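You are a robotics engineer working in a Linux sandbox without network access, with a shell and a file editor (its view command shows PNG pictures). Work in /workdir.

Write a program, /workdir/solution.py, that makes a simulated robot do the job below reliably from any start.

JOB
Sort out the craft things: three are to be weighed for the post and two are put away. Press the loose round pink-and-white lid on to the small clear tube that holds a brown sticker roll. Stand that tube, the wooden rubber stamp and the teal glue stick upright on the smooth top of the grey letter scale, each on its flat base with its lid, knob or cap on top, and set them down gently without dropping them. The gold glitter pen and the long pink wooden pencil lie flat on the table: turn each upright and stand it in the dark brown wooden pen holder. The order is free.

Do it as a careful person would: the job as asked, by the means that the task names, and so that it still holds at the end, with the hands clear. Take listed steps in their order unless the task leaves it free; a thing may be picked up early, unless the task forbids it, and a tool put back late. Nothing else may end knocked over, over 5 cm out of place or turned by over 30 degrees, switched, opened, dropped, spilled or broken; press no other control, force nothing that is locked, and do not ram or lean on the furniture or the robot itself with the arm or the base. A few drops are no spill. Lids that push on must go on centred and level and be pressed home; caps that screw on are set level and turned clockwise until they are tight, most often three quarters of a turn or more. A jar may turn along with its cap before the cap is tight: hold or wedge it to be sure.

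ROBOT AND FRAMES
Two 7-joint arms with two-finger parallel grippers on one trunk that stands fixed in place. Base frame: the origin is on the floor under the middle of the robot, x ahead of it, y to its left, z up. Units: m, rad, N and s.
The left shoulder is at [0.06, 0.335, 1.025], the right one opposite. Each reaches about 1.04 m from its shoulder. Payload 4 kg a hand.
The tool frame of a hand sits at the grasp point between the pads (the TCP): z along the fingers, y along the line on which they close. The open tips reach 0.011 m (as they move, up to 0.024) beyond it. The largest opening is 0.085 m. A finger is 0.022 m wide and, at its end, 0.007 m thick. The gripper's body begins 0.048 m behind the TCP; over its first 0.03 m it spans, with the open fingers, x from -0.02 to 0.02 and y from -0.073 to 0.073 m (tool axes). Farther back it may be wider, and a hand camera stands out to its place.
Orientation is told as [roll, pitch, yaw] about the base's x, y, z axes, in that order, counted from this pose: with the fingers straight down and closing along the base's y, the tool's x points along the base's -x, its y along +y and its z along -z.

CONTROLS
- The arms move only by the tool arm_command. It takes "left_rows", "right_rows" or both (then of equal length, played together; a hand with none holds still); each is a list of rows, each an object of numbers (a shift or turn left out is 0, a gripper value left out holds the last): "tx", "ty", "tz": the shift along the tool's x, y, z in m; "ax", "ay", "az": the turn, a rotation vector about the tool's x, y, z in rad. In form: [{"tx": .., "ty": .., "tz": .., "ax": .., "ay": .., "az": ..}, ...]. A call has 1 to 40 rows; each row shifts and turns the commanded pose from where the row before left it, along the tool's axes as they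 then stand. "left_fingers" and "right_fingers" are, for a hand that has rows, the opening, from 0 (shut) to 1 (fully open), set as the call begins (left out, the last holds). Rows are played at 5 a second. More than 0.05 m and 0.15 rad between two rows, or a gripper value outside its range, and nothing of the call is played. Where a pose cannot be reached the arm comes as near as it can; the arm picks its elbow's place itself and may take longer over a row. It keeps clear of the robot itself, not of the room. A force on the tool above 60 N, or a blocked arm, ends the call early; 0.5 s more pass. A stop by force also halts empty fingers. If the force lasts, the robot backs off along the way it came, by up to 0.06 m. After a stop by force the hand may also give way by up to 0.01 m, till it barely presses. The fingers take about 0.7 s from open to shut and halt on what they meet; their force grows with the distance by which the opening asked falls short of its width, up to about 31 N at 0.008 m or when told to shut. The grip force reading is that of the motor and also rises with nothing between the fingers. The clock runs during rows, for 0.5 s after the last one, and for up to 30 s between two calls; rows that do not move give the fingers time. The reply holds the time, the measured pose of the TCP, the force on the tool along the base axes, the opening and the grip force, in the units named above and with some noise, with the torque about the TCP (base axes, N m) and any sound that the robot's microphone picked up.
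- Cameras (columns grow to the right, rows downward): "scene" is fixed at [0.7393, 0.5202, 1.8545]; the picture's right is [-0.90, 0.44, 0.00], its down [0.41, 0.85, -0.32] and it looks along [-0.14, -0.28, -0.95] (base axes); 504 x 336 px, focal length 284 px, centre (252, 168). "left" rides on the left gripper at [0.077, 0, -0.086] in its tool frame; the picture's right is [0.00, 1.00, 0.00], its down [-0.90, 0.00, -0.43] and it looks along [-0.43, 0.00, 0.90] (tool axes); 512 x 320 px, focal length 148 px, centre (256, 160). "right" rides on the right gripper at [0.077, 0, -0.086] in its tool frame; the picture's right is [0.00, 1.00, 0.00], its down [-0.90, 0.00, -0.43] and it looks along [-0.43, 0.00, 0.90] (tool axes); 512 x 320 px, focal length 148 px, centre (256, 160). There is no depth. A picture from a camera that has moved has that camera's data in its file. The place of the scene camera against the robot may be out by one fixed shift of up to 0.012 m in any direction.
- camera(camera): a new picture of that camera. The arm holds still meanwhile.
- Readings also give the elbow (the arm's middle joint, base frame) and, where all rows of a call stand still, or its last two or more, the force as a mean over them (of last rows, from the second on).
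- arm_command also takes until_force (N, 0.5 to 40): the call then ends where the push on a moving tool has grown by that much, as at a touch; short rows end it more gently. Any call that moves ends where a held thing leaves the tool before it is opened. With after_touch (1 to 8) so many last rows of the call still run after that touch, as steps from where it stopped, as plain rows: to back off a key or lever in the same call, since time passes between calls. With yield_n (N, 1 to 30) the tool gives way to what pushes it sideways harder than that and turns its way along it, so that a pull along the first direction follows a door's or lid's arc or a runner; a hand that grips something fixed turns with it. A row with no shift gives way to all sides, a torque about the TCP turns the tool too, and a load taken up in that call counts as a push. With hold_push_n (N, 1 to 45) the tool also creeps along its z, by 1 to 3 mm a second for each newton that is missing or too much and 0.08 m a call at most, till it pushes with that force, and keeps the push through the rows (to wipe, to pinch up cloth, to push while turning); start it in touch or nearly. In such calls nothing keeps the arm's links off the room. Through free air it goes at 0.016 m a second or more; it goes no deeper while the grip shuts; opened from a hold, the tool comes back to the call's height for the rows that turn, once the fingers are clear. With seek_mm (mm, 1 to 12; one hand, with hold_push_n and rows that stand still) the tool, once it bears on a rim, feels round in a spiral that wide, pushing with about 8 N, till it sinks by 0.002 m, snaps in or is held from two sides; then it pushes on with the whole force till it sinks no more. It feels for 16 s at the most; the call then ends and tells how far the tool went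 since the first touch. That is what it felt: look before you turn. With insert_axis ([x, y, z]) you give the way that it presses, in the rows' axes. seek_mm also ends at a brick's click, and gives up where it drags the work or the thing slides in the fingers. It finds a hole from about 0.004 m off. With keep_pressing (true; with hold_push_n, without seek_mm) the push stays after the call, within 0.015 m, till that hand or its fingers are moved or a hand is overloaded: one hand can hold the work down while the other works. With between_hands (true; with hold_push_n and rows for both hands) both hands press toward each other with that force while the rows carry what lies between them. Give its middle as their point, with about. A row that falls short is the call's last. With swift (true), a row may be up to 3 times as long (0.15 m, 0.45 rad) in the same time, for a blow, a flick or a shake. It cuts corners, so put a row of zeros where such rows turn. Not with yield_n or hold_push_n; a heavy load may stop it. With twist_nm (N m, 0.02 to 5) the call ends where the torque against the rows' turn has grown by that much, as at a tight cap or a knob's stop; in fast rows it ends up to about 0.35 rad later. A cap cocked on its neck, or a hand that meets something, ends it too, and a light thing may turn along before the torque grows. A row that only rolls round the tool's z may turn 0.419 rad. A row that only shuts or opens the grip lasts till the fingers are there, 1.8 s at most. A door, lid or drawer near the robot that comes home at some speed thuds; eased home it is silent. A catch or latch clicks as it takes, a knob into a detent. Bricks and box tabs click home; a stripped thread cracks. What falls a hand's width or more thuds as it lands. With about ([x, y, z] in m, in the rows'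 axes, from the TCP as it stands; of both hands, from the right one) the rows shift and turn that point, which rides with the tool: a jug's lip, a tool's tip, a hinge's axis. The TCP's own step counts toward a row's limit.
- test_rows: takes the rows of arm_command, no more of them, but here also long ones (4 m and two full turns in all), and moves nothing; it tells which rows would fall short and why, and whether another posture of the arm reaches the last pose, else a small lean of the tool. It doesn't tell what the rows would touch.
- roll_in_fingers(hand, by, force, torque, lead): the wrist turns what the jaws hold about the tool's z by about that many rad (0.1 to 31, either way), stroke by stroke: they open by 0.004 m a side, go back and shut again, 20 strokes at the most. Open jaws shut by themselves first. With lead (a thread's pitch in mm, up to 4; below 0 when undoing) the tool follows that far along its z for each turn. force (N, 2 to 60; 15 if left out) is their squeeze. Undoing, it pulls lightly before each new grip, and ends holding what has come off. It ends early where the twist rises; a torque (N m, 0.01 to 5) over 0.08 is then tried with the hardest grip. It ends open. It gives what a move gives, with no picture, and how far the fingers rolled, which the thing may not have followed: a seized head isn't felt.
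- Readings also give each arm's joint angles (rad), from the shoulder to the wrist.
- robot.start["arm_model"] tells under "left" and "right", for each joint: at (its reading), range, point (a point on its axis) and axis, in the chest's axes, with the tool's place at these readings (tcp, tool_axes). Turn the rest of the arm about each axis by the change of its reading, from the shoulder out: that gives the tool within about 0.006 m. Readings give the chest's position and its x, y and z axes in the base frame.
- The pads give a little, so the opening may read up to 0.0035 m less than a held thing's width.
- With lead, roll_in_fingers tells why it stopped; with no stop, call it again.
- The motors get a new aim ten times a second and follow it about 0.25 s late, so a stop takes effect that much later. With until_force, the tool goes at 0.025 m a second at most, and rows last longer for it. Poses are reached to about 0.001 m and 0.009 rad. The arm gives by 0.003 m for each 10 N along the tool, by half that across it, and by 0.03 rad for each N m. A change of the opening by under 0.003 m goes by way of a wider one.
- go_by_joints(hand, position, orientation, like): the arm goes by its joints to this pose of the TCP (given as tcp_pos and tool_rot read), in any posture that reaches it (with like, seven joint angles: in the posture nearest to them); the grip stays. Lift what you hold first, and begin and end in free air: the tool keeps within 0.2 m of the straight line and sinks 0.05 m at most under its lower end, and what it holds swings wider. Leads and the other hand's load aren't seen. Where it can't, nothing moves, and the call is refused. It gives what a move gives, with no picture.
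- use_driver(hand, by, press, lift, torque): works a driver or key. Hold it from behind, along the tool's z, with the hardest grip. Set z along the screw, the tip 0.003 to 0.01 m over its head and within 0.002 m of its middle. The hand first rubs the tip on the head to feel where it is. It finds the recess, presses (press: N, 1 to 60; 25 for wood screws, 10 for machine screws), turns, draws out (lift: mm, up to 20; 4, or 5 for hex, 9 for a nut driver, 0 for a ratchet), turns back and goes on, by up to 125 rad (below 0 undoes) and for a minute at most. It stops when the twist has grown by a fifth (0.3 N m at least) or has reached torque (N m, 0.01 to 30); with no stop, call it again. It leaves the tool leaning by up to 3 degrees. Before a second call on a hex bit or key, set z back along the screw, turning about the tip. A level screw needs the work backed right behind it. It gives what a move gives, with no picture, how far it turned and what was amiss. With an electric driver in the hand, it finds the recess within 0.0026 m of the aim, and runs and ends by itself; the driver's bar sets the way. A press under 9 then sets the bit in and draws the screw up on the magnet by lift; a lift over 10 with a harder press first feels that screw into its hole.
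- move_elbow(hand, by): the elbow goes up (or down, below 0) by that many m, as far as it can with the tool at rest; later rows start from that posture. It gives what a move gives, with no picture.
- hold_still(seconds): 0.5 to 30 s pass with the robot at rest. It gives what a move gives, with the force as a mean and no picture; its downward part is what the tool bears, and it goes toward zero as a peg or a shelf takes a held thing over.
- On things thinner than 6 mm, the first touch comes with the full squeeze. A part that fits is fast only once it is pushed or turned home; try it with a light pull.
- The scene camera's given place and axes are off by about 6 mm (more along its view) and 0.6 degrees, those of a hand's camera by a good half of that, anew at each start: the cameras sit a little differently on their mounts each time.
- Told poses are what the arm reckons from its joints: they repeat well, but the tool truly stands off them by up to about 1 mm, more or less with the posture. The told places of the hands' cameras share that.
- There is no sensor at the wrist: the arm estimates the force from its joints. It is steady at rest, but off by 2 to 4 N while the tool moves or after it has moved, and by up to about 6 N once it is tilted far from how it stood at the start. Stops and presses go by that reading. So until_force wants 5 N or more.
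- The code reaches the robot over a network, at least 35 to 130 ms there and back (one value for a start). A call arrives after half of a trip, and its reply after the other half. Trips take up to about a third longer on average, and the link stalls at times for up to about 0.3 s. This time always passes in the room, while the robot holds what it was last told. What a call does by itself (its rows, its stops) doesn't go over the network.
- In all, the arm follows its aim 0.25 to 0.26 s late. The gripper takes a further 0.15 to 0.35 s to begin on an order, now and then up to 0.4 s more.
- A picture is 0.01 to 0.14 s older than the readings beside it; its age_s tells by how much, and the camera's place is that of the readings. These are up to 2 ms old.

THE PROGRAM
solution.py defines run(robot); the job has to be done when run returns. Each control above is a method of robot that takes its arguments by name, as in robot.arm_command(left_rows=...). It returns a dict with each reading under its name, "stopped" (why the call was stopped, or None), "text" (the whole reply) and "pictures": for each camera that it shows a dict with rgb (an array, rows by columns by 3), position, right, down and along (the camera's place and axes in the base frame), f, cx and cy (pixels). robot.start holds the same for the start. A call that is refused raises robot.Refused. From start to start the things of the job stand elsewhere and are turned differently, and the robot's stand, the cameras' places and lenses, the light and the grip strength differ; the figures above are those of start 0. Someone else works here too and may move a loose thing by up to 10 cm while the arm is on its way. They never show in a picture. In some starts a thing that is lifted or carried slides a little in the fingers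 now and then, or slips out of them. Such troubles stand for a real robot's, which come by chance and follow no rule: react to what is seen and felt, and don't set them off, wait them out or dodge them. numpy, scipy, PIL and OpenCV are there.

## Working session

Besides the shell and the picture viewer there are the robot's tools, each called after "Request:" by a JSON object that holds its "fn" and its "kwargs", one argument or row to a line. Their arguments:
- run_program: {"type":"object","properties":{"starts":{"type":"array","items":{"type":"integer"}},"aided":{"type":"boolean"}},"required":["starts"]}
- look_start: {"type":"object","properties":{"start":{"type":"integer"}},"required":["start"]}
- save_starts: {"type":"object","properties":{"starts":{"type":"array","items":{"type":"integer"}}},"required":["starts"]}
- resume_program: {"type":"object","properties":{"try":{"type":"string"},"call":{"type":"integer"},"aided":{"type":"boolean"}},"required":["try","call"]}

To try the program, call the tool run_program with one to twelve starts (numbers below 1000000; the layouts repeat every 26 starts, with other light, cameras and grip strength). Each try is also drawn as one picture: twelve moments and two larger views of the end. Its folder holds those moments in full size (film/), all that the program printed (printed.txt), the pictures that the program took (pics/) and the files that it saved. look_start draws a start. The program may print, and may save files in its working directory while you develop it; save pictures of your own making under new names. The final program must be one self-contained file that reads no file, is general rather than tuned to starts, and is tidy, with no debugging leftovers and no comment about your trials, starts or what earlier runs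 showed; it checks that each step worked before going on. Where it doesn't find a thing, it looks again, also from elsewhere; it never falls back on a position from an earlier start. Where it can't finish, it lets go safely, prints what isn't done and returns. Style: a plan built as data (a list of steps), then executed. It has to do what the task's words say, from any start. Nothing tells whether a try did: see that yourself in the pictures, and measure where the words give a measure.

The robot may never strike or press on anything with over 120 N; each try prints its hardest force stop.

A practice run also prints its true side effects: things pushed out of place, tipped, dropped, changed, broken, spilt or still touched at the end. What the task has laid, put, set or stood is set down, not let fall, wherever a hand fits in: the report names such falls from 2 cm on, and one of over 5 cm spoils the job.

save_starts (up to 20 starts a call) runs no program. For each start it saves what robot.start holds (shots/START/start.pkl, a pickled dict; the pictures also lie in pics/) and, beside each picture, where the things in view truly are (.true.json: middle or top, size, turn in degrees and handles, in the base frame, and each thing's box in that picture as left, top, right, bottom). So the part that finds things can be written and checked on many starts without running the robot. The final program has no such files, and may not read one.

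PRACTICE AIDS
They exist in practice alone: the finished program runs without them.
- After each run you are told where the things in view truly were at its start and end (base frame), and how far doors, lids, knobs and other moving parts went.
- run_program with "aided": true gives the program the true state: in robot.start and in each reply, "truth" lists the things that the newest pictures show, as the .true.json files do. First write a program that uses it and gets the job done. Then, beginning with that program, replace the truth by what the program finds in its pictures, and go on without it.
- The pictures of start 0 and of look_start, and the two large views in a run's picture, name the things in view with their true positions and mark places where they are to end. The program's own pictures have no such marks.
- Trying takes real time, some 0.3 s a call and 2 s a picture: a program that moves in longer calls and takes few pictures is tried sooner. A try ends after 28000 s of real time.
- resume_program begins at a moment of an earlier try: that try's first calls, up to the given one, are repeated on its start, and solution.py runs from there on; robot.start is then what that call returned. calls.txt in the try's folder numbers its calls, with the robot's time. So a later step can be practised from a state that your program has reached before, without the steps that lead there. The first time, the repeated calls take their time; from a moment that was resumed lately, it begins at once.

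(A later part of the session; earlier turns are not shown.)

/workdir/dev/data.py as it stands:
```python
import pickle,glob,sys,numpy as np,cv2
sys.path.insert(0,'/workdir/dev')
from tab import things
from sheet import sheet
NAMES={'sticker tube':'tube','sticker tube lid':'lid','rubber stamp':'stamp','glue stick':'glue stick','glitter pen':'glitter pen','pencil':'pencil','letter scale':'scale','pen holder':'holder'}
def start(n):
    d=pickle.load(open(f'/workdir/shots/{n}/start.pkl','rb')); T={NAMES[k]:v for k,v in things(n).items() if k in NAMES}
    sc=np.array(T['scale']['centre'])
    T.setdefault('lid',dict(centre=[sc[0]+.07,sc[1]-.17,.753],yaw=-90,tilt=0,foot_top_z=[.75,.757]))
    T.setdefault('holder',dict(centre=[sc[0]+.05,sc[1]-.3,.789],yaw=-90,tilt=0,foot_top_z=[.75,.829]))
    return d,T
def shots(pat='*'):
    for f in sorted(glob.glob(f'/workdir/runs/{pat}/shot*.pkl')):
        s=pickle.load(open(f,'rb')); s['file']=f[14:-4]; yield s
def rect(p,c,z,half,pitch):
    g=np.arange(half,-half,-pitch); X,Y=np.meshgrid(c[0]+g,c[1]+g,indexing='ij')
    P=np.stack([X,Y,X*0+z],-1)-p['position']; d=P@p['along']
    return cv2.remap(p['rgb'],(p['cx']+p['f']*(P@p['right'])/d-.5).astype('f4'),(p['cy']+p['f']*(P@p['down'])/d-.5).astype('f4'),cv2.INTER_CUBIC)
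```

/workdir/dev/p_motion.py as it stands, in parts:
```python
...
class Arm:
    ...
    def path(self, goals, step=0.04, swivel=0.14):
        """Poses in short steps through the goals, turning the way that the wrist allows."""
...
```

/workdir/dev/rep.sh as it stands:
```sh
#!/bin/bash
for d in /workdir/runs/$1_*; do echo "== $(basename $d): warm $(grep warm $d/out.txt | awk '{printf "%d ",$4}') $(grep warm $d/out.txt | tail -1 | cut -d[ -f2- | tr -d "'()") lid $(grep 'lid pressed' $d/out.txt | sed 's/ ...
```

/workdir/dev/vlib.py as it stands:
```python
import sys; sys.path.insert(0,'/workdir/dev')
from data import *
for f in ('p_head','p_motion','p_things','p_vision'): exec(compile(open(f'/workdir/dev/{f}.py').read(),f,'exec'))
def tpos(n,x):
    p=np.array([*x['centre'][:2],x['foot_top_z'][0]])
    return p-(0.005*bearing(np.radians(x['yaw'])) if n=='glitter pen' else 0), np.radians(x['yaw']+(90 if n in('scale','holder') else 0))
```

Request:
{"fn": "run_program", "kwargs": {
  "starts": [31,32,33,34,35,36,37,38],
  "aided": true
}}

```text
start 31: the program ran to its end; ended at 332 s after 190 calls; force stops 0; side effects: none; picture: runs/017_start31/film.png
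truly, at the start (base frame, m): sticker tube middle [0.6, -0.17, 0.776], turned -90.0 degrees; rubber stamp middle [0.525, 0.264, 0.789], turned 44.0 degrees; letter scale pan top [0.648, 0.0, 0.768], turned -90.0 degrees; glue stick middle [0.611, 0.232, 0.798], turned -67.0 degrees; glitter pen middle [0.521, -0.424, 0.756], turned -124.0 degrees; pen holder top [0.68, -0.3, 0.753], turned -90.0 degrees; pencil middle [0.623, 0.455, 0.754], turned 173.0 degrees; sticker roll middle [0.6, -0.17, 0.776], turned -90.0 degrees; letter scale tare button middle [0.544, -0.055, 0.769], slid to -0.0 (shut 0.0, open 0.002); letter scale middle [0.63, 0.0, 0.759], turned -90.0 degrees; book charm pen middle [0.688, -0.31, 0.828], turned -160.0 degrees; gel pen middle [0.69, -0.333, 0.824], turned 170.0 degrees; pen holder middle [0.68, -0.3, 0.789], turned -90.0 degrees; sticker tube lid middle [0.7, -0.17, 0.753], turned -90.0 degrees
truly, at the end (base frame, m): sticker tube middle [0.648, -0.043, 0.794], turned -80.0 degrees; rubber stamp middle [0.676, 0.021, 0.807], turned 26.0 degrees; letter scale pan top [0.648, 0.0, 0.768], turned -90.0 degrees; glue stick middle [0.611, 0.029, 0.816], turned -86.0 degrees; glitter pen middle [0.671, -0.271, 0.82], turned -25.0 degrees; pen holder top [0.68, -0.3, 0.753], turned -90.0 degrees; pencil middle [0.662, -0.276, 0.845], turned -27.0 degrees; gel pen middle [0.69, -0.333, 0.824], turned 169.0 degrees; book charm pen middle [0.688, -0.308, 0.828], turned -156.0 degrees
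truly, parts that move: letter scale tare button slides from 0 (shut) to 2 (open) mm: -0 at the start, -0 to -0 on the way, -0 at the end; stapler arm turns from 0 (shut) to 9 (open) degrees: -0 at the start, -0 to -0 on the way, -0 at the end; pen button slides from 0 (shut) to 4 (open) mm: -0 at the start, -0 to -0 on the way, -0 at the end

start 32: the program ran to its end; ended at 355 s after 207 calls; force stops 0; side effects: none; picture: runs/017_start32/film.png
truly, at the start (base frame, m): sticker tube middle [0.6, -0.07, 0.776], turned -90.0 degrees; rubber stamp middle [0.513, 0.284, 0.789], turned 60.0 degrees; letter scale pan top [0.648, 0.1, 0.768], turned -90.0 degrees; glue stick middle [0.661, 0.397, 0.798], turned -6.0 degrees; glitter pen middle [0.581, -0.366, 0.756], turned -76.0 degrees; pen holder top [0.68, -0.2, 0.753], turned -90.0 degrees; pencil middle [0.682, 0.61, 0.754], turned -104.0 degrees; book charm pen middle [0.688, -0.21, 0.828], turned -160.0 degrees; gel pen middle [0.69, -0.233, 0.824], turned 170.0 degrees; pen holder middle [0.68, -0.2, 0.789], turned -90.0 degrees; sticker roll middle [0.6, -0.07, 0.776], turned -90.0 degrees; letter scale tare button middle [0.544, 0.045, 0.769], slid to -0.0 (shut 0.0, open 0.002); letter scale middle [0.63, 0.1, 0.759], turned -90.0 degrees; sticker tube lid middle [0.7, -0.07, 0.753], turned -90.0 degrees; bear sticky note pack middle [0.826, -0.18, 0.752], turned -90.0 degrees
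truly, at the end (base frame, m): sticker tube middle [0.648, 0.061, 0.794], turned -83.0 degrees; rubber stamp middle [0.676, 0.123, 0.807], turned 48.0 degrees; letter scale pan top [0.648, 0.1, 0.768], turned -90.0 degrees; glue stick middle [0.61, 0.131, 0.816], turned -33.0 degrees; glitter pen middle [0.671, -0.171, 0.82], turned -26.0 degrees; pen holder top [0.68, -0.2, 0.753], turned -90.0 degrees; pencil middle [0.662, -0.176, 0.845], turned 153.0 degrees
truly, parts that move: letter scale tare button slides from 0 (shut) to 2 (open) mm: -0 at the start, -0 to -0 on the way, -0 at the end; stapler arm turns from 0 (shut) to 9 (open) degrees: -0 at the start, -0 to -0 on the way, -0 at the end; print key slides from 0 (shut) to 2 (open) mm: -0 at the start, -0 to -0 on the way, -0 at the end; pen button slides from 0 (shut) to 4 (open) mm: -0 at the start, -0 to -0 on the way, -0 at the end

start 33: the program ran to its end; ended at 329 s after 194 calls; force stops 0; side effects: pen charm was pushed out of place; picture: runs/017_start33/film.png
truly, at the start (base frame, m): sticker tube middle [0.65, -0.12, 0.776], turned -90.0 degrees; rubber stamp middle [0.652, 0.229, 0.789], turned 170.0 degrees; letter scale pan top [0.698, 0.05, 0.768], turned -90.0 degrees; glue stick middle [0.571, 0.231, 0.798], turned -142.0 degrees; glitter pen middle [0.568, -0.237, 0.756], turned -137.0 degrees; pen holder top [0.73, -0.25, 0.753], turned -90.0 degrees; pencil middle [0.654, 0.439, 0.754], turned 34.0 degrees; sticker roll middle [0.65, -0.12, 0.776], turned -90.0 degrees; book charm pen middle [0.738, -0.26, 0.828], turned -160.0 degrees; gel pen middle [0.74, -0.283, 0.824], turned 170.0 degrees; pen holder middle [0.73, -0.25, 0.789], turned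 -90.0 degrees; letter scale tare button middle [0.594, -0.005, 0.769], slid to -0.0 (shut 0.0, open 0.002); sticker tube lid middle [0.75, -0.12, 0.753], turned -90.0 degrees; letter scale middle [0.68, 0.05, 0.759], turned -90.0 degrees
truly, at the end (base frame, m): sticker tube middle [0.7, 0.007, 0.794], turned -82.0 degrees; rubber stamp middle [0.727, 0.072, 0.807], turned 159.0 degrees; letter scale pan top [0.698, 0.05, 0.768], turned -90.0 degrees; glue stick middle [0.661, 0.079, 0.816], turned -153.0 degrees; glitter pen middle [0.723, -0.222, 0.82], turned -27.0 degrees; pen holder top [0.731, -0.252, 0.753], turned -92.0 degrees; pencil middle [0.713, -0.228, 0.845], turned 151.0 degrees
truly, parts that move: letter scale tare button slides from 0 (shut) to 2 (open) mm: -0 at the start, -0 to -0 on the way, -0 at the end; stapler arm turns from 0 (shut) to 9 (open) degrees: -0 at the start, -0 to -0 on the way, -0 at the end; pen button slides from 0 (shut) to 4 (open) mm: -0 at the start, -0 to -0 on the way, -0 at the end; print key slides from 0 (shut) to 2 (open) mm: -0 at the start, -0 to -0 on the way, -0 at the end

start 34: the program ran to its end; ended at 337 s after 188 calls; force stops 0; side effects: pen charm was pushed out of place; picture: runs/017_start34/film.png
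truly, at the start (base frame, m): sticker tube middle [0.65, -0.17, 0.776], turned -90.0 degrees; rubber stamp middle [0.553, 0.148, 0.789], turned -13.0 degrees; letter scale pan top [0.698, 0.0, 0.768], turned -90.0 degrees; glue stick middle [0.625, 0.241, 0.798], turned -95.0 degrees; glitter pen middle [0.599, -0.334, 0.756], turned -142.0 degrees; pen holder top [0.73, -0.3, 0.753], turned -90.0 degrees; pencil middle [0.718, 0.519, 0.754], turned -123.0 degrees; sticker roll middle [0.65, -0.17, 0.776], turned -90.0 degrees; letter scale tare button middle [0.594, -0.055, 0.769], slid to -0.0 (shut 0.0, open 0.002); book charm pen middle [0.738, -0.31, 0.828], turned -160.0 degrees; gel pen middle [0.74, -0.333, 0.824], turned 170.0 degrees; pen holder middle [0.73, -0.3, 0.789], turned -90.0 degrees; sticker tube lid middle [0.75, -0.17, 0.753], turned -90.0 degrees; letter scale middle [0.68, 0.0, 0.759], turned -90.0 degrees
truly, at the end (base frame, m): sticker tube middle [0.699, -0.041, 0.794], turned -81.0 degrees; rubber stamp middle [0.725, 0.021, 0.807], turned -26.0 degrees; letter scale pan top [0.698, 0.0, 0.768], turned -90.0 degrees; glue stick middle [0.659, 0.03, 0.816], turned -112.0 degrees; pen holder top [0.73, -0.301, 0.753], turned -91.0 degrees; pencil middle [0.713, -0.277, 0.845], turned 150.0 degrees
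truly, parts that move: letter scale tare button slides from 0 (shut) to 2 (open) mm: -0 at the start, -0 to -0 on the way, -0 at the end; pen button slides from 0 (shut) to 4 (open) mm: -0 at the start, -0 to -0 on the way, -0 at the end; stapler arm turns from 0 (shut) to 9 (open) degrees: -0 at the start, -0 to -0 on the way, -0 at the end

start 35: the program ran to its end; ended at 428 s after 253 calls; force stops 0; side effects: none; picture: runs/017_start35/film.png
truly, at the start (base frame, m): sticker tube middle [0.6, -0.12, 0.776], turned -90.0 degrees; rubber stamp middle [0.639, 0.386, 0.789], turned 176.0 degrees; letter scale pan top [0.648, 0.05, 0.768], turned -90.0 degrees; glue stick middle [0.709, 0.179, 0.798], turned 165.0 degrees; glitter pen middle [0.555, -0.213, 0.756], turned -48.0 degrees; pen holder top [0.68, -0.25, 0.753], turned -90.0 degrees; pencil middle [0.58, 0.526, 0.754], turned 125.0 degrees; book charm pen middle [0.688, -0.26, 0.828], turned -160.0 degrees; sticker roll middle [0.6, -0.12, 0.776], turned -90.0 degrees; gel pen middle [0.69, -0.283, 0.824], turned 170.0 degrees; pen holder middle [0.68, -0.25, 0.789], turned -90.0 degrees; letter scale middle [0.63, 0.05, 0.759], turned -90.0 degrees; letter scale tare button middle [0.544, -0.005, 0.769], slid to -0.0 (shut 0.0, open 0.002); sticker tube lid middle [0.7, -0.12, 0.753], turned -90.0 degrees; bear sticky note pack middle [0.826, -0.23, 0.752], turned -90.0 degrees; wrapped craft mat middle [0.831, -0.139, 0.751], turned -91.0 degrees
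truly, at the end (base frame, m): sticker tube middle [0.649, 0.009, 0.794], turned -82.0 degrees; rubber stamp middle [0.676, 0.07, 0.807], turned 147.0 degrees; letter scale pan top [0.648, 0.05, 0.768], turned -90.0 degrees; glue stick middle [0.61, 0.079, 0.816], turned 154.0 degrees; glitter pen middle [0.671, -0.22, 0.82], turned -18.0 degrees; pen holder top [0.68, -0.25, 0.753], turned -90.0 degrees; pencil middle [0.662, -0.228, 0.845], turned 156.0 degrees; gel pen middle [0.69, -0.283, 0.824], turned 170.0 degrees
truly, parts that move: letter scale tare button slides from 0 (shut) to 2 (open) mm: -0 at the start, -0 to -0 on the way, -0 at the end; stapler arm turns from 0 (shut) to 9 (open) degrees: -0 at the start, -0 to -0 on the way, -0 at the end; pen button slides from 0 (shut) to 4 (open) mm: -0 at the start, -0 to -0 on the way, -0 at the end; print key slides from 0 (shut) to 2 (open) mm: -0 at the start, -0 to -0 on the way, -0 at the end; printer power key slides from 0 (shut) to 2 (open) mm: -0 at the start, -0 to -0 on the way, -0 at the end

start 36: the program ran to its end; ended at 353 s after 192 calls; force stops 0; side effects: none; picture: runs/017_start36/film.png
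truly, at the start (base frame, m): sticker tube middle [0.65, -0.17, 0.776], turned -90.0 degrees; rubber stamp middle [0.691, 0.235, 0.789], turned 28.0 degrees; letter scale pan top [0.698, 0.0, 0.768], turned -90.0 degrees; glue stick middle [0.783, 0.287, 0.798], turned 172.0 degrees; glitter pen middle [0.603, -0.292, 0.756], turned 67.0 degrees; pen holder top [0.73, -0.3, 0.753], turned -90.0 degrees; pencil middle [0.72, 0.479, 0.754], turned -99.0 degrees; letter scale tare button middle [0.594, -0.055, 0.769], slid to -0.0 (shut 0.0, open 0.002); letter scale middle [0.68, 0.0, 0.759], turned -90.0 degrees; sticker roll middle [0.65, -0.17, 0.776], turned -90.0 degrees; book charm pen middle [0.738, -0.31, 0.828], turned -160.0 degrees; gel pen middle [0.74, -0.333, 0.824], turned 170.0 degrees; pen holder middle [0.73, -0.3, 0.789], turned -90.0 degrees; sticker tube lid middle [0.75, -0.17, 0.753], turned -90.0 degrees
truly, at the end (base frame, m): sticker tube middle [0.699, -0.043, 0.794], turned -81.0 degrees; rubber stamp middle [0.726, 0.021, 0.807], turned 11.0 degrees; letter scale pan top [0.698, 0.0, 0.768], turned -90.0 degrees; glue stick middle [0.662, 0.028, 0.816], turned 150.0 degrees; glitter pen middle [0.721, -0.271, 0.82], turned -29.0 degrees; pen holder top [0.73, -0.3, 0.753], turned -90.0 degrees; pencil middle [0.712, -0.278, 0.845], turned 153.0 degrees
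truly, parts that move: letter scale tare button slides from 0 (shut) to 2 (open) mm: -0 at the start, -0 to -0 on the way, -0 at the end; stapler arm turns from 0 (shut) to 9 (open) degrees: -0 at the start, -0 to -0 on the way, -0 at the end; pen button slides from 0 (shut) to 4 (open) mm: -0 at the start, -0 to -0 on the way, -0 at the end

start 37: the program ran to its end; ended at 378 s after 231 calls; force stops 0; side effects: pen charm was pushed out of place; picture: runs/017_start37/film.png
truly, at the start (base frame, m): sticker tube middle [0.6, -0.12, 0.776], turned -90.0 degrees; rubber stamp middle [0.74, 0.183, 0.789], turned -72.0 degrees; letter scale pan top [0.648, 0.05, 0.768], turned -90.0 degrees; glue stick middle [0.728, 0.324, 0.798], turned 39.0 degrees; glitter pen middle [0.582, -0.226, 0.756], turned -94.0 degrees; pen holder top [0.68, -0.25, 0.753], turned -90.0 degrees; pencil middle [0.642, 0.474, 0.754], turned 81.0 degrees; book charm pen middle [0.688, -0.26, 0.828], turned -160.0 degrees; sticker roll middle [0.6, -0.12, 0.776], turned -90.0 degrees; gel pen middle [0.69, -0.283, 0.824], turned 170.0 degrees; pen holder middle [0.68, -0.25, 0.789], turned -90.0 degrees; letter scale tare button middle [0.544, -0.005, 0.769], slid to -0.0 (shut 0.0, open 0.002); sticker tube lid middle [0.7, -0.12, 0.753], turned -90.0 degrees; letter scale middle [0.63, 0.05, 0.759], turned -90.0 degrees; bear sticky note pack middle [0.826, -0.23, 0.752], turned -90.0 degrees; wrapped craft mat middle [0.831, -0.139, 0.751], turned -91.0 degrees
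truly, at the end (base frame, m): sticker tube middle [0.65, 0.007, 0.794], turned -83.0 degrees; rubber stamp middle [0.678, 0.07, 0.807], turned -83.0 degrees; letter scale pan top [0.648, 0.05, 0.768], turned -90.0 degrees; glue stick middle [0.611, 0.078, 0.816], turned 15.0 degrees; glitter pen middle [0.672, -0.221, 0.82], turned -25.0 degrees; pen holder top [0.68, -0.25, 0.753], turned -90.0 degrees; pencil middle [0.662, -0.226, 0.845], turned 154.0 degrees
truly, parts that move: letter scale tare button slides from 0 (shut) to 2 (open) mm: -0 at the start, -0 to -0 on the way, -0 at the end; stapler arm turns from 0 (shut) to 9 (open) degrees: -0 at the start, -0 to -0 on the way, -0 at the end; print key slides from 0 (shut) to 2 (open) mm: -0 at the start, -0 to -0 on the way, -0 at the end; printer power key slides from 0 (shut) to 2 (open) mm: -0 at the start, -0 to -0 on the way, -0 at the end; badge press plunger slides from 0 (shut) to 46 (open) mm: -0 at the start, -0 to -0 on the way, -0 at the end; label printer lid turns from 0 (shut) to 105 (open) degrees: -0 at the start, -0 to -0 on the way, -0 at the end; pen button slides from 0 (shut) to 4 (open) mm: -0 at the start, -0 to -0 on the way, -0 at the end

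start 38: the program ran to its end; ended at 330 s after 190 calls; force stops 0; side effects: none; picture: runs/017_start38/film.png
truly, at the start (base frame, m): sticker tube middle [0.65, -0.07, 0.776], turned -90.0 degrees; rubber stamp middle [0.759, 0.248, 0.789], turned 56.0 degrees; letter scale pan top [0.698, 0.1, 0.768], turned -90.0 degrees; glue stick middle [0.543, 0.38, 0.798], turned 19.0 degrees; glitter pen middle [0.781, -0.391, 0.756], turned 90.0 degrees; pen holder top [0.73, -0.2, 0.753], turned -90.0 degrees; pencil middle [0.663, 0.509, 0.754], turned -56.0 degrees; sticker roll middle [0.65, -0.07, 0.776], turned -90.0 degrees; letter scale tare button middle [0.594, 0.045, 0.769], slid to -0.0 (shut 0.0, open 0.002); book charm pen middle [0.738, -0.209, 0.828], turned -160.0 degrees; gel pen middle [0.74, -0.233, 0.824], turned 170.0 degrees; pen holder middle [0.73, -0.2, 0.789], turned -90.0 degrees; letter scale middle [0.68, 0.1, 0.759], turned -90.0 degrees; sticker tube lid middle [0.75, -0.07, 0.753], turned -90.0 degrees
truly, at the end (base frame, m): sticker tube middle [0.699, 0.059, 0.794], turned -83.0 degrees; rubber stamp middle [0.726, 0.122, 0.807], turned 45.0 degrees; letter scale pan top [0.698, 0.1, 0.768], turned -90.0 degrees; glue stick middle [0.66, 0.131, 0.816], turned -5.0 degrees; glitter pen middle [0.721, -0.17, 0.821], turned -22.0 degrees; pen holder top [0.73, -0.2, 0.753], turned -90.0 degrees; pencil middle [0.712, -0.18, 0.846], turned 164.0 degrees
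truly, parts that move: letter scale tare button slides from 0 (shut) to 2 (open) mm: -0 at the start, -0 to -0 on the way, -0 at the end; pen button slides from 0 (shut) to 4 (open) mm: -0 at the start, -0 to -0 on the way, -0 at the end; stapler arm turns from 0 (shut) to 9 (open) degrees: -0 at the start, -0 to -0 on the way, -0 at the end
```

```bash
cd /workdir/dev; ./rep.sh 017; cat > t24.py <<'E'
from vlib import *
import os
for d in sorted(glob.glob(f'/workdir/runs/{sys.argv[1]}_*')):
    out=[]
    for s in shots(os.path.basename(d)):
        c=s['truth'].get('charm')
        if c and (not out or c['yaw']!=out[-1][1]): out.append((int(s['file'][-3:]),c['yaw']))
    print(d[-7:],out)
E
python t24.py 017
```

```text
== 017_start31: warm 0 0 493 549 1038 969 965  gli, [-9, 29, 31], pen, [-18, 24, 56], cha, [8, -8, 39]] lid  [ 0.  0. 29.] 
stand the glitter pen in the holder: the right arm fell short (None)
== 017_start32: warm 0 0 161 250 776 773 747  gli, [-9, 29, 31], pen, [-18, 24, 56], cha, [8, -9, 39]] lid  [ 0.  0. 29.] 
  12.0 #1 sketch ['lid']
== 017_start33: warm 0 0 365 374 949 909 798  gli, [-8, 30, 31], pen, [-18, 24, 56], cha, [5, 18, 27]] lid  [ 0.  0. 29.] 
 178.4 #31 MOVED charm [0.738, -0.259, 0.828] [0.735, -0.232, 0.817] 60 ('locate', 'holder')
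== 017_start34: warm 179 109 268 273 809 789 812  gli, [-8, 30, 31], pen, [-17, 24, 56], cha, [6, 17, 28]] lid  [ 0.  0. 30.] 
 195.5 #31 MOVED charm [0.738, -0.309, 0.828] [0.735, -0.283, 0.817] 60 ('locate', 'holder')
== 017_start35: warm 12 16 204 183 756 741 783  gli, [-9, 30, 31], pen, [-18, 22, 56], cha, [8, -9, 39]] lid  [ 0.  0. 29.] 
== 017_start36: warm 3 0 451 342 922 955 958  gli, [-9, 29, 31], pen, [-18, 22, 56], cha, [8, -9, 39]] lid  [ 0.  0. 29.] 
== 017_start37: warm 0 0 273 283 930 807 825  gli, [-8, 29, 31], pen, [-18, 24, 56], cha, [5, 16, 28]] lid  [ 0.  0. 29.] 
  12.1 #1 sketch ['glitter pen', 'lid', 'stamp']
 240.4 #52 MOVED charm [0.688, -0.259, 0.828] [0.685, -0.232, 0.817] 59 ('locate', 'holder')
== 017_start38: warm 0 0 81 89 622 607 646  gli, [-9, 30, 32], pen, [-18, 20, 57], cha, [8, -9, 39]] lid  [ 0.  1. 29.] 
start31 [(0, -160.0), (23, -159.0), (31, -156.0)]
start32 [(0, -160.0), (31, -159.0)]
start33 [(0, -160.0), (23, -158.0), (31, -111.0), (34, -115.0), (35, -113.0), (36, -114.0), (37, -113.0)]
start34 [(0, -160.0), (23, -159.0), (31, -111.0), (34, -114.0), (35, -113.0)]
start35 [(0, -160.0), (33, -159.0), (62, -158.0)]
start36 [(0, -160.0), (23, -159.0), (34, -157.0)]
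start37 [(0, -160.0), (44, -158.0), (52, -112.0), (55, -114.0), (56, -113.0)]
start38 [(0, -160.0), (23, -159.0)]
```

```bash
cd /workdir/dev; wc -l p_*.py ../solution.py | tail -12; for s in 31 33 34 37 35 32; do echo == $s; grep -E "held pencil check|loc holder" ../runs/017_start$s/out.txt | tail -7 | cut -c1-130; done; python - <<'E'
from vlib import *
for s in shots('017_*'):
    if s['tag']=='check' and s['cam']=='left' and 0.84<s['truth']['pencil']['centre'][2]<0.86 and 'pencil' in s['seen'] and int(s['file'][-3:])<55 and s['reading']['left_finger_gap']<0.009:
        r=s['reading']; T=s['truth']; print(s['file'],r['left_wrist_force'],r['stopped'] and r['stopped'][:40],T['pencil']['centre'],T['holder']['centre'],T['holder']['yaw'],T['charm']['yaw'],[k for k in('holder','charm') if k in s['seen']])
E
```

```text
    16 p_exp.py
    30 p_eyes_truth.py
    11 p_head.py
   395 p_job.py
    78 p_log.py
   214 p_motion.py
    60 p_things.py
   297 p_vision.py
  1059 ../solution.py
  2160 total
== 31
 136.1 #25 loc holder right [-0.3 -0.4] 0.2
 152.5 #29 held pencil check gap 0.0068 [-64.2  -0.   27.6] [0.623, 0.455, 0.784] tilt 0
 163.2 #30 held pencil check gap 0.0068 [-64.8   0.9  27.7] [0.642, -0.275, 1.008] tilt 100
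 174.1 #31 held pencil check gap 0.0068 [-64.6   0.1  28.2] [0.671, -0.285, 0.849] tilt 100
 187.7 #32 loc holder right [-0.5 -0.2] 0.5
 319.3 #64 loc holder right [-0.6 -0.5] 0.6
 320.8 #65 loc holder right [-0.4  0. ] 0.4
== 33
 125.1 #25 loc holder right [ 1.3 -0.7] 0.7
 141.1 #29 held pencil check gap 0.0066 [-65.9  -0.1  29.5] [0.655, 0.438, 0.783] tilt 2
 151.3 #30 held pencil check gap 0.0066 [-67.2  -0.1  28.2] [0.696, -0.226, 1.006] tilt 101
 162.0 #31 held pencil check gap 0.0066 [-66.5  -0.4  28. ] [0.724, -0.236, 0.849] tilt 101
 178.4 #32 loc holder right [ 0.4 -0.7] 1.4
 300.8 #64 loc holder right [ 0.6 -0.6] -0.1
 312.4 #68 loc holder right [-0.  -0.4] 2.5
== 34
 131.8 #25 loc holder right [-1.  -0.4] -0.2
 153.9 #29 held pencil check gap 0.0068 [-64.7   0.2  29.8] [0.717, 0.52, 0.783] tilt 0
 168.5 #30 held pencil check gap 0.0068 [-64.1  -0.3  29.5] [0.695, -0.275, 1.008] tilt 100
 177.5 #31 held pencil check gap 0.0068 [-64.7  -0.8  29.3] [0.72, -0.285, 0.849] tilt 100
 195.5 #32 loc holder right [-1.7 -0.1] 1.1
 323.9 #64 loc holder right [-0.8  0.4] -0.1
 325.1 #65 loc holder right [-0.9  0.6] -0.0
== 37
 190.1 #46 loc holder right [ 0.2 -0.6] 1.0
 206.5 #50 held pencil check gap 0.0069 [-64.7  -0.3  28.8] [0.641, 0.474, 0.784] tilt 0
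 218.4 #51 held pencil check gap 0.0069 [-64.4   0.   29.3] [0.644, -0.227, 1.008] tilt 101
 227.6 #52 held pencil check gap 0.0069 [-64.4  -0.   28.5] [0.672, -0.235, 0.849] tilt 100
 240.4 #53 loc holder right [-0.4  0.8] 1.5
 360.5 #85 loc holder right [ 0.1 -0.7] 1.1
 361.6 #86 loc holder right [ 0.1 -1. ] 0.8
== 35
 233.5 #56 loc holder right [-1.7  0.2] 0.1
 251.3 #60 held pencil check gap 0.0067 [-67.4   0.5  29.2] [0.58, 0.526, 0.784] tilt 0
 264.1 #61 held pencil check gap 0.0067 [-66.7   0.4  30. ] [0.641, -0.226, 1.005] tilt 100
 273.1 #62 held pencil check gap 0.0067 [-66.9   0.5  29.4] [0.671, -0.235, 0.849] tilt 100
 286.7 #63 loc holder right [-1.3  1.4] 1.4
 409.7 #95 loc holder right [-1.6  1.4] 0.8
 410.9 #96 loc holder right [-1.4  1.7] 1.3
== 32
 158.8 #33 loc holder right [-0.9  0.5] 0.2
 177.4 #37 held pencil check gap 0.0067 [-66.   -0.5  29.6] [0.682, 0.61, 0.784] tilt 3
 191.3 #38 held pencil check gap 0.0067 [-64.8   0.1  29.2] [0.644, -0.175, 1.007] tilt 100
 200.6 #39 held pencil check gap 0.0067 [-64.9   0.2  29. ] [0.67, -0.184, 0.849] tilt 101
 214.1 #40 loc holder right [-0.6  0.9] 0.1
 339.0 #72 loc holder right [-0.7  1.1] 0.3
 340.3 #73 loc holder right [-0.7  1. ] 0.5
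017_start31/shot030 [-2.7, 3.3, 4.1] None [0.671, -0.285, 0.849] [0.68, -0.3, 0.789] -90.0 -159.0 ['holder', 'charm']
017_start32/shot038 [-1.5, 0.2, 5.7] None [0.67, -0.184, 0.849] [0.68, -0.2, 0.789] -90.0 -159.0 ['holder', 'charm']
017_start33/shot030 [-3.5, -1.4, 2.3] None [0.724, -0.236, 0.849] [0.73, -0.25, 0.789] -90.0 -158.0 ['holder', 'charm']
017_start34/shot030 [-0.5, 0.9, 3.3] None [0.72, -0.285, 0.849] [0.73, -0.3, 0.789] -90.0 -159.0 ['holder', 'charm']
017_start36/shot033 [-0.6, -2.6, 2.8] stopped in row 34 (left hand): the force [0.721, -0.287, 0.849] [0.73, -0.3, 0.789] -90.0 -159.0 ['holder', 'charm']
017_start37/shot051 [1.2, -0.2, 6.3] None [0.672, -0.235, 0.849] [0.68, -0.25, 0.789] -90.0 -158.0 ['holder', 'charm']
017_start38/shot030 [1.4, 0.8, 2.8] stopped in row 33 (left hand): the force [0.721, -0.184, 0.849] [0.73, -0.2, 0.789] -90.0 -159.0 ['holder', 'charm']
```

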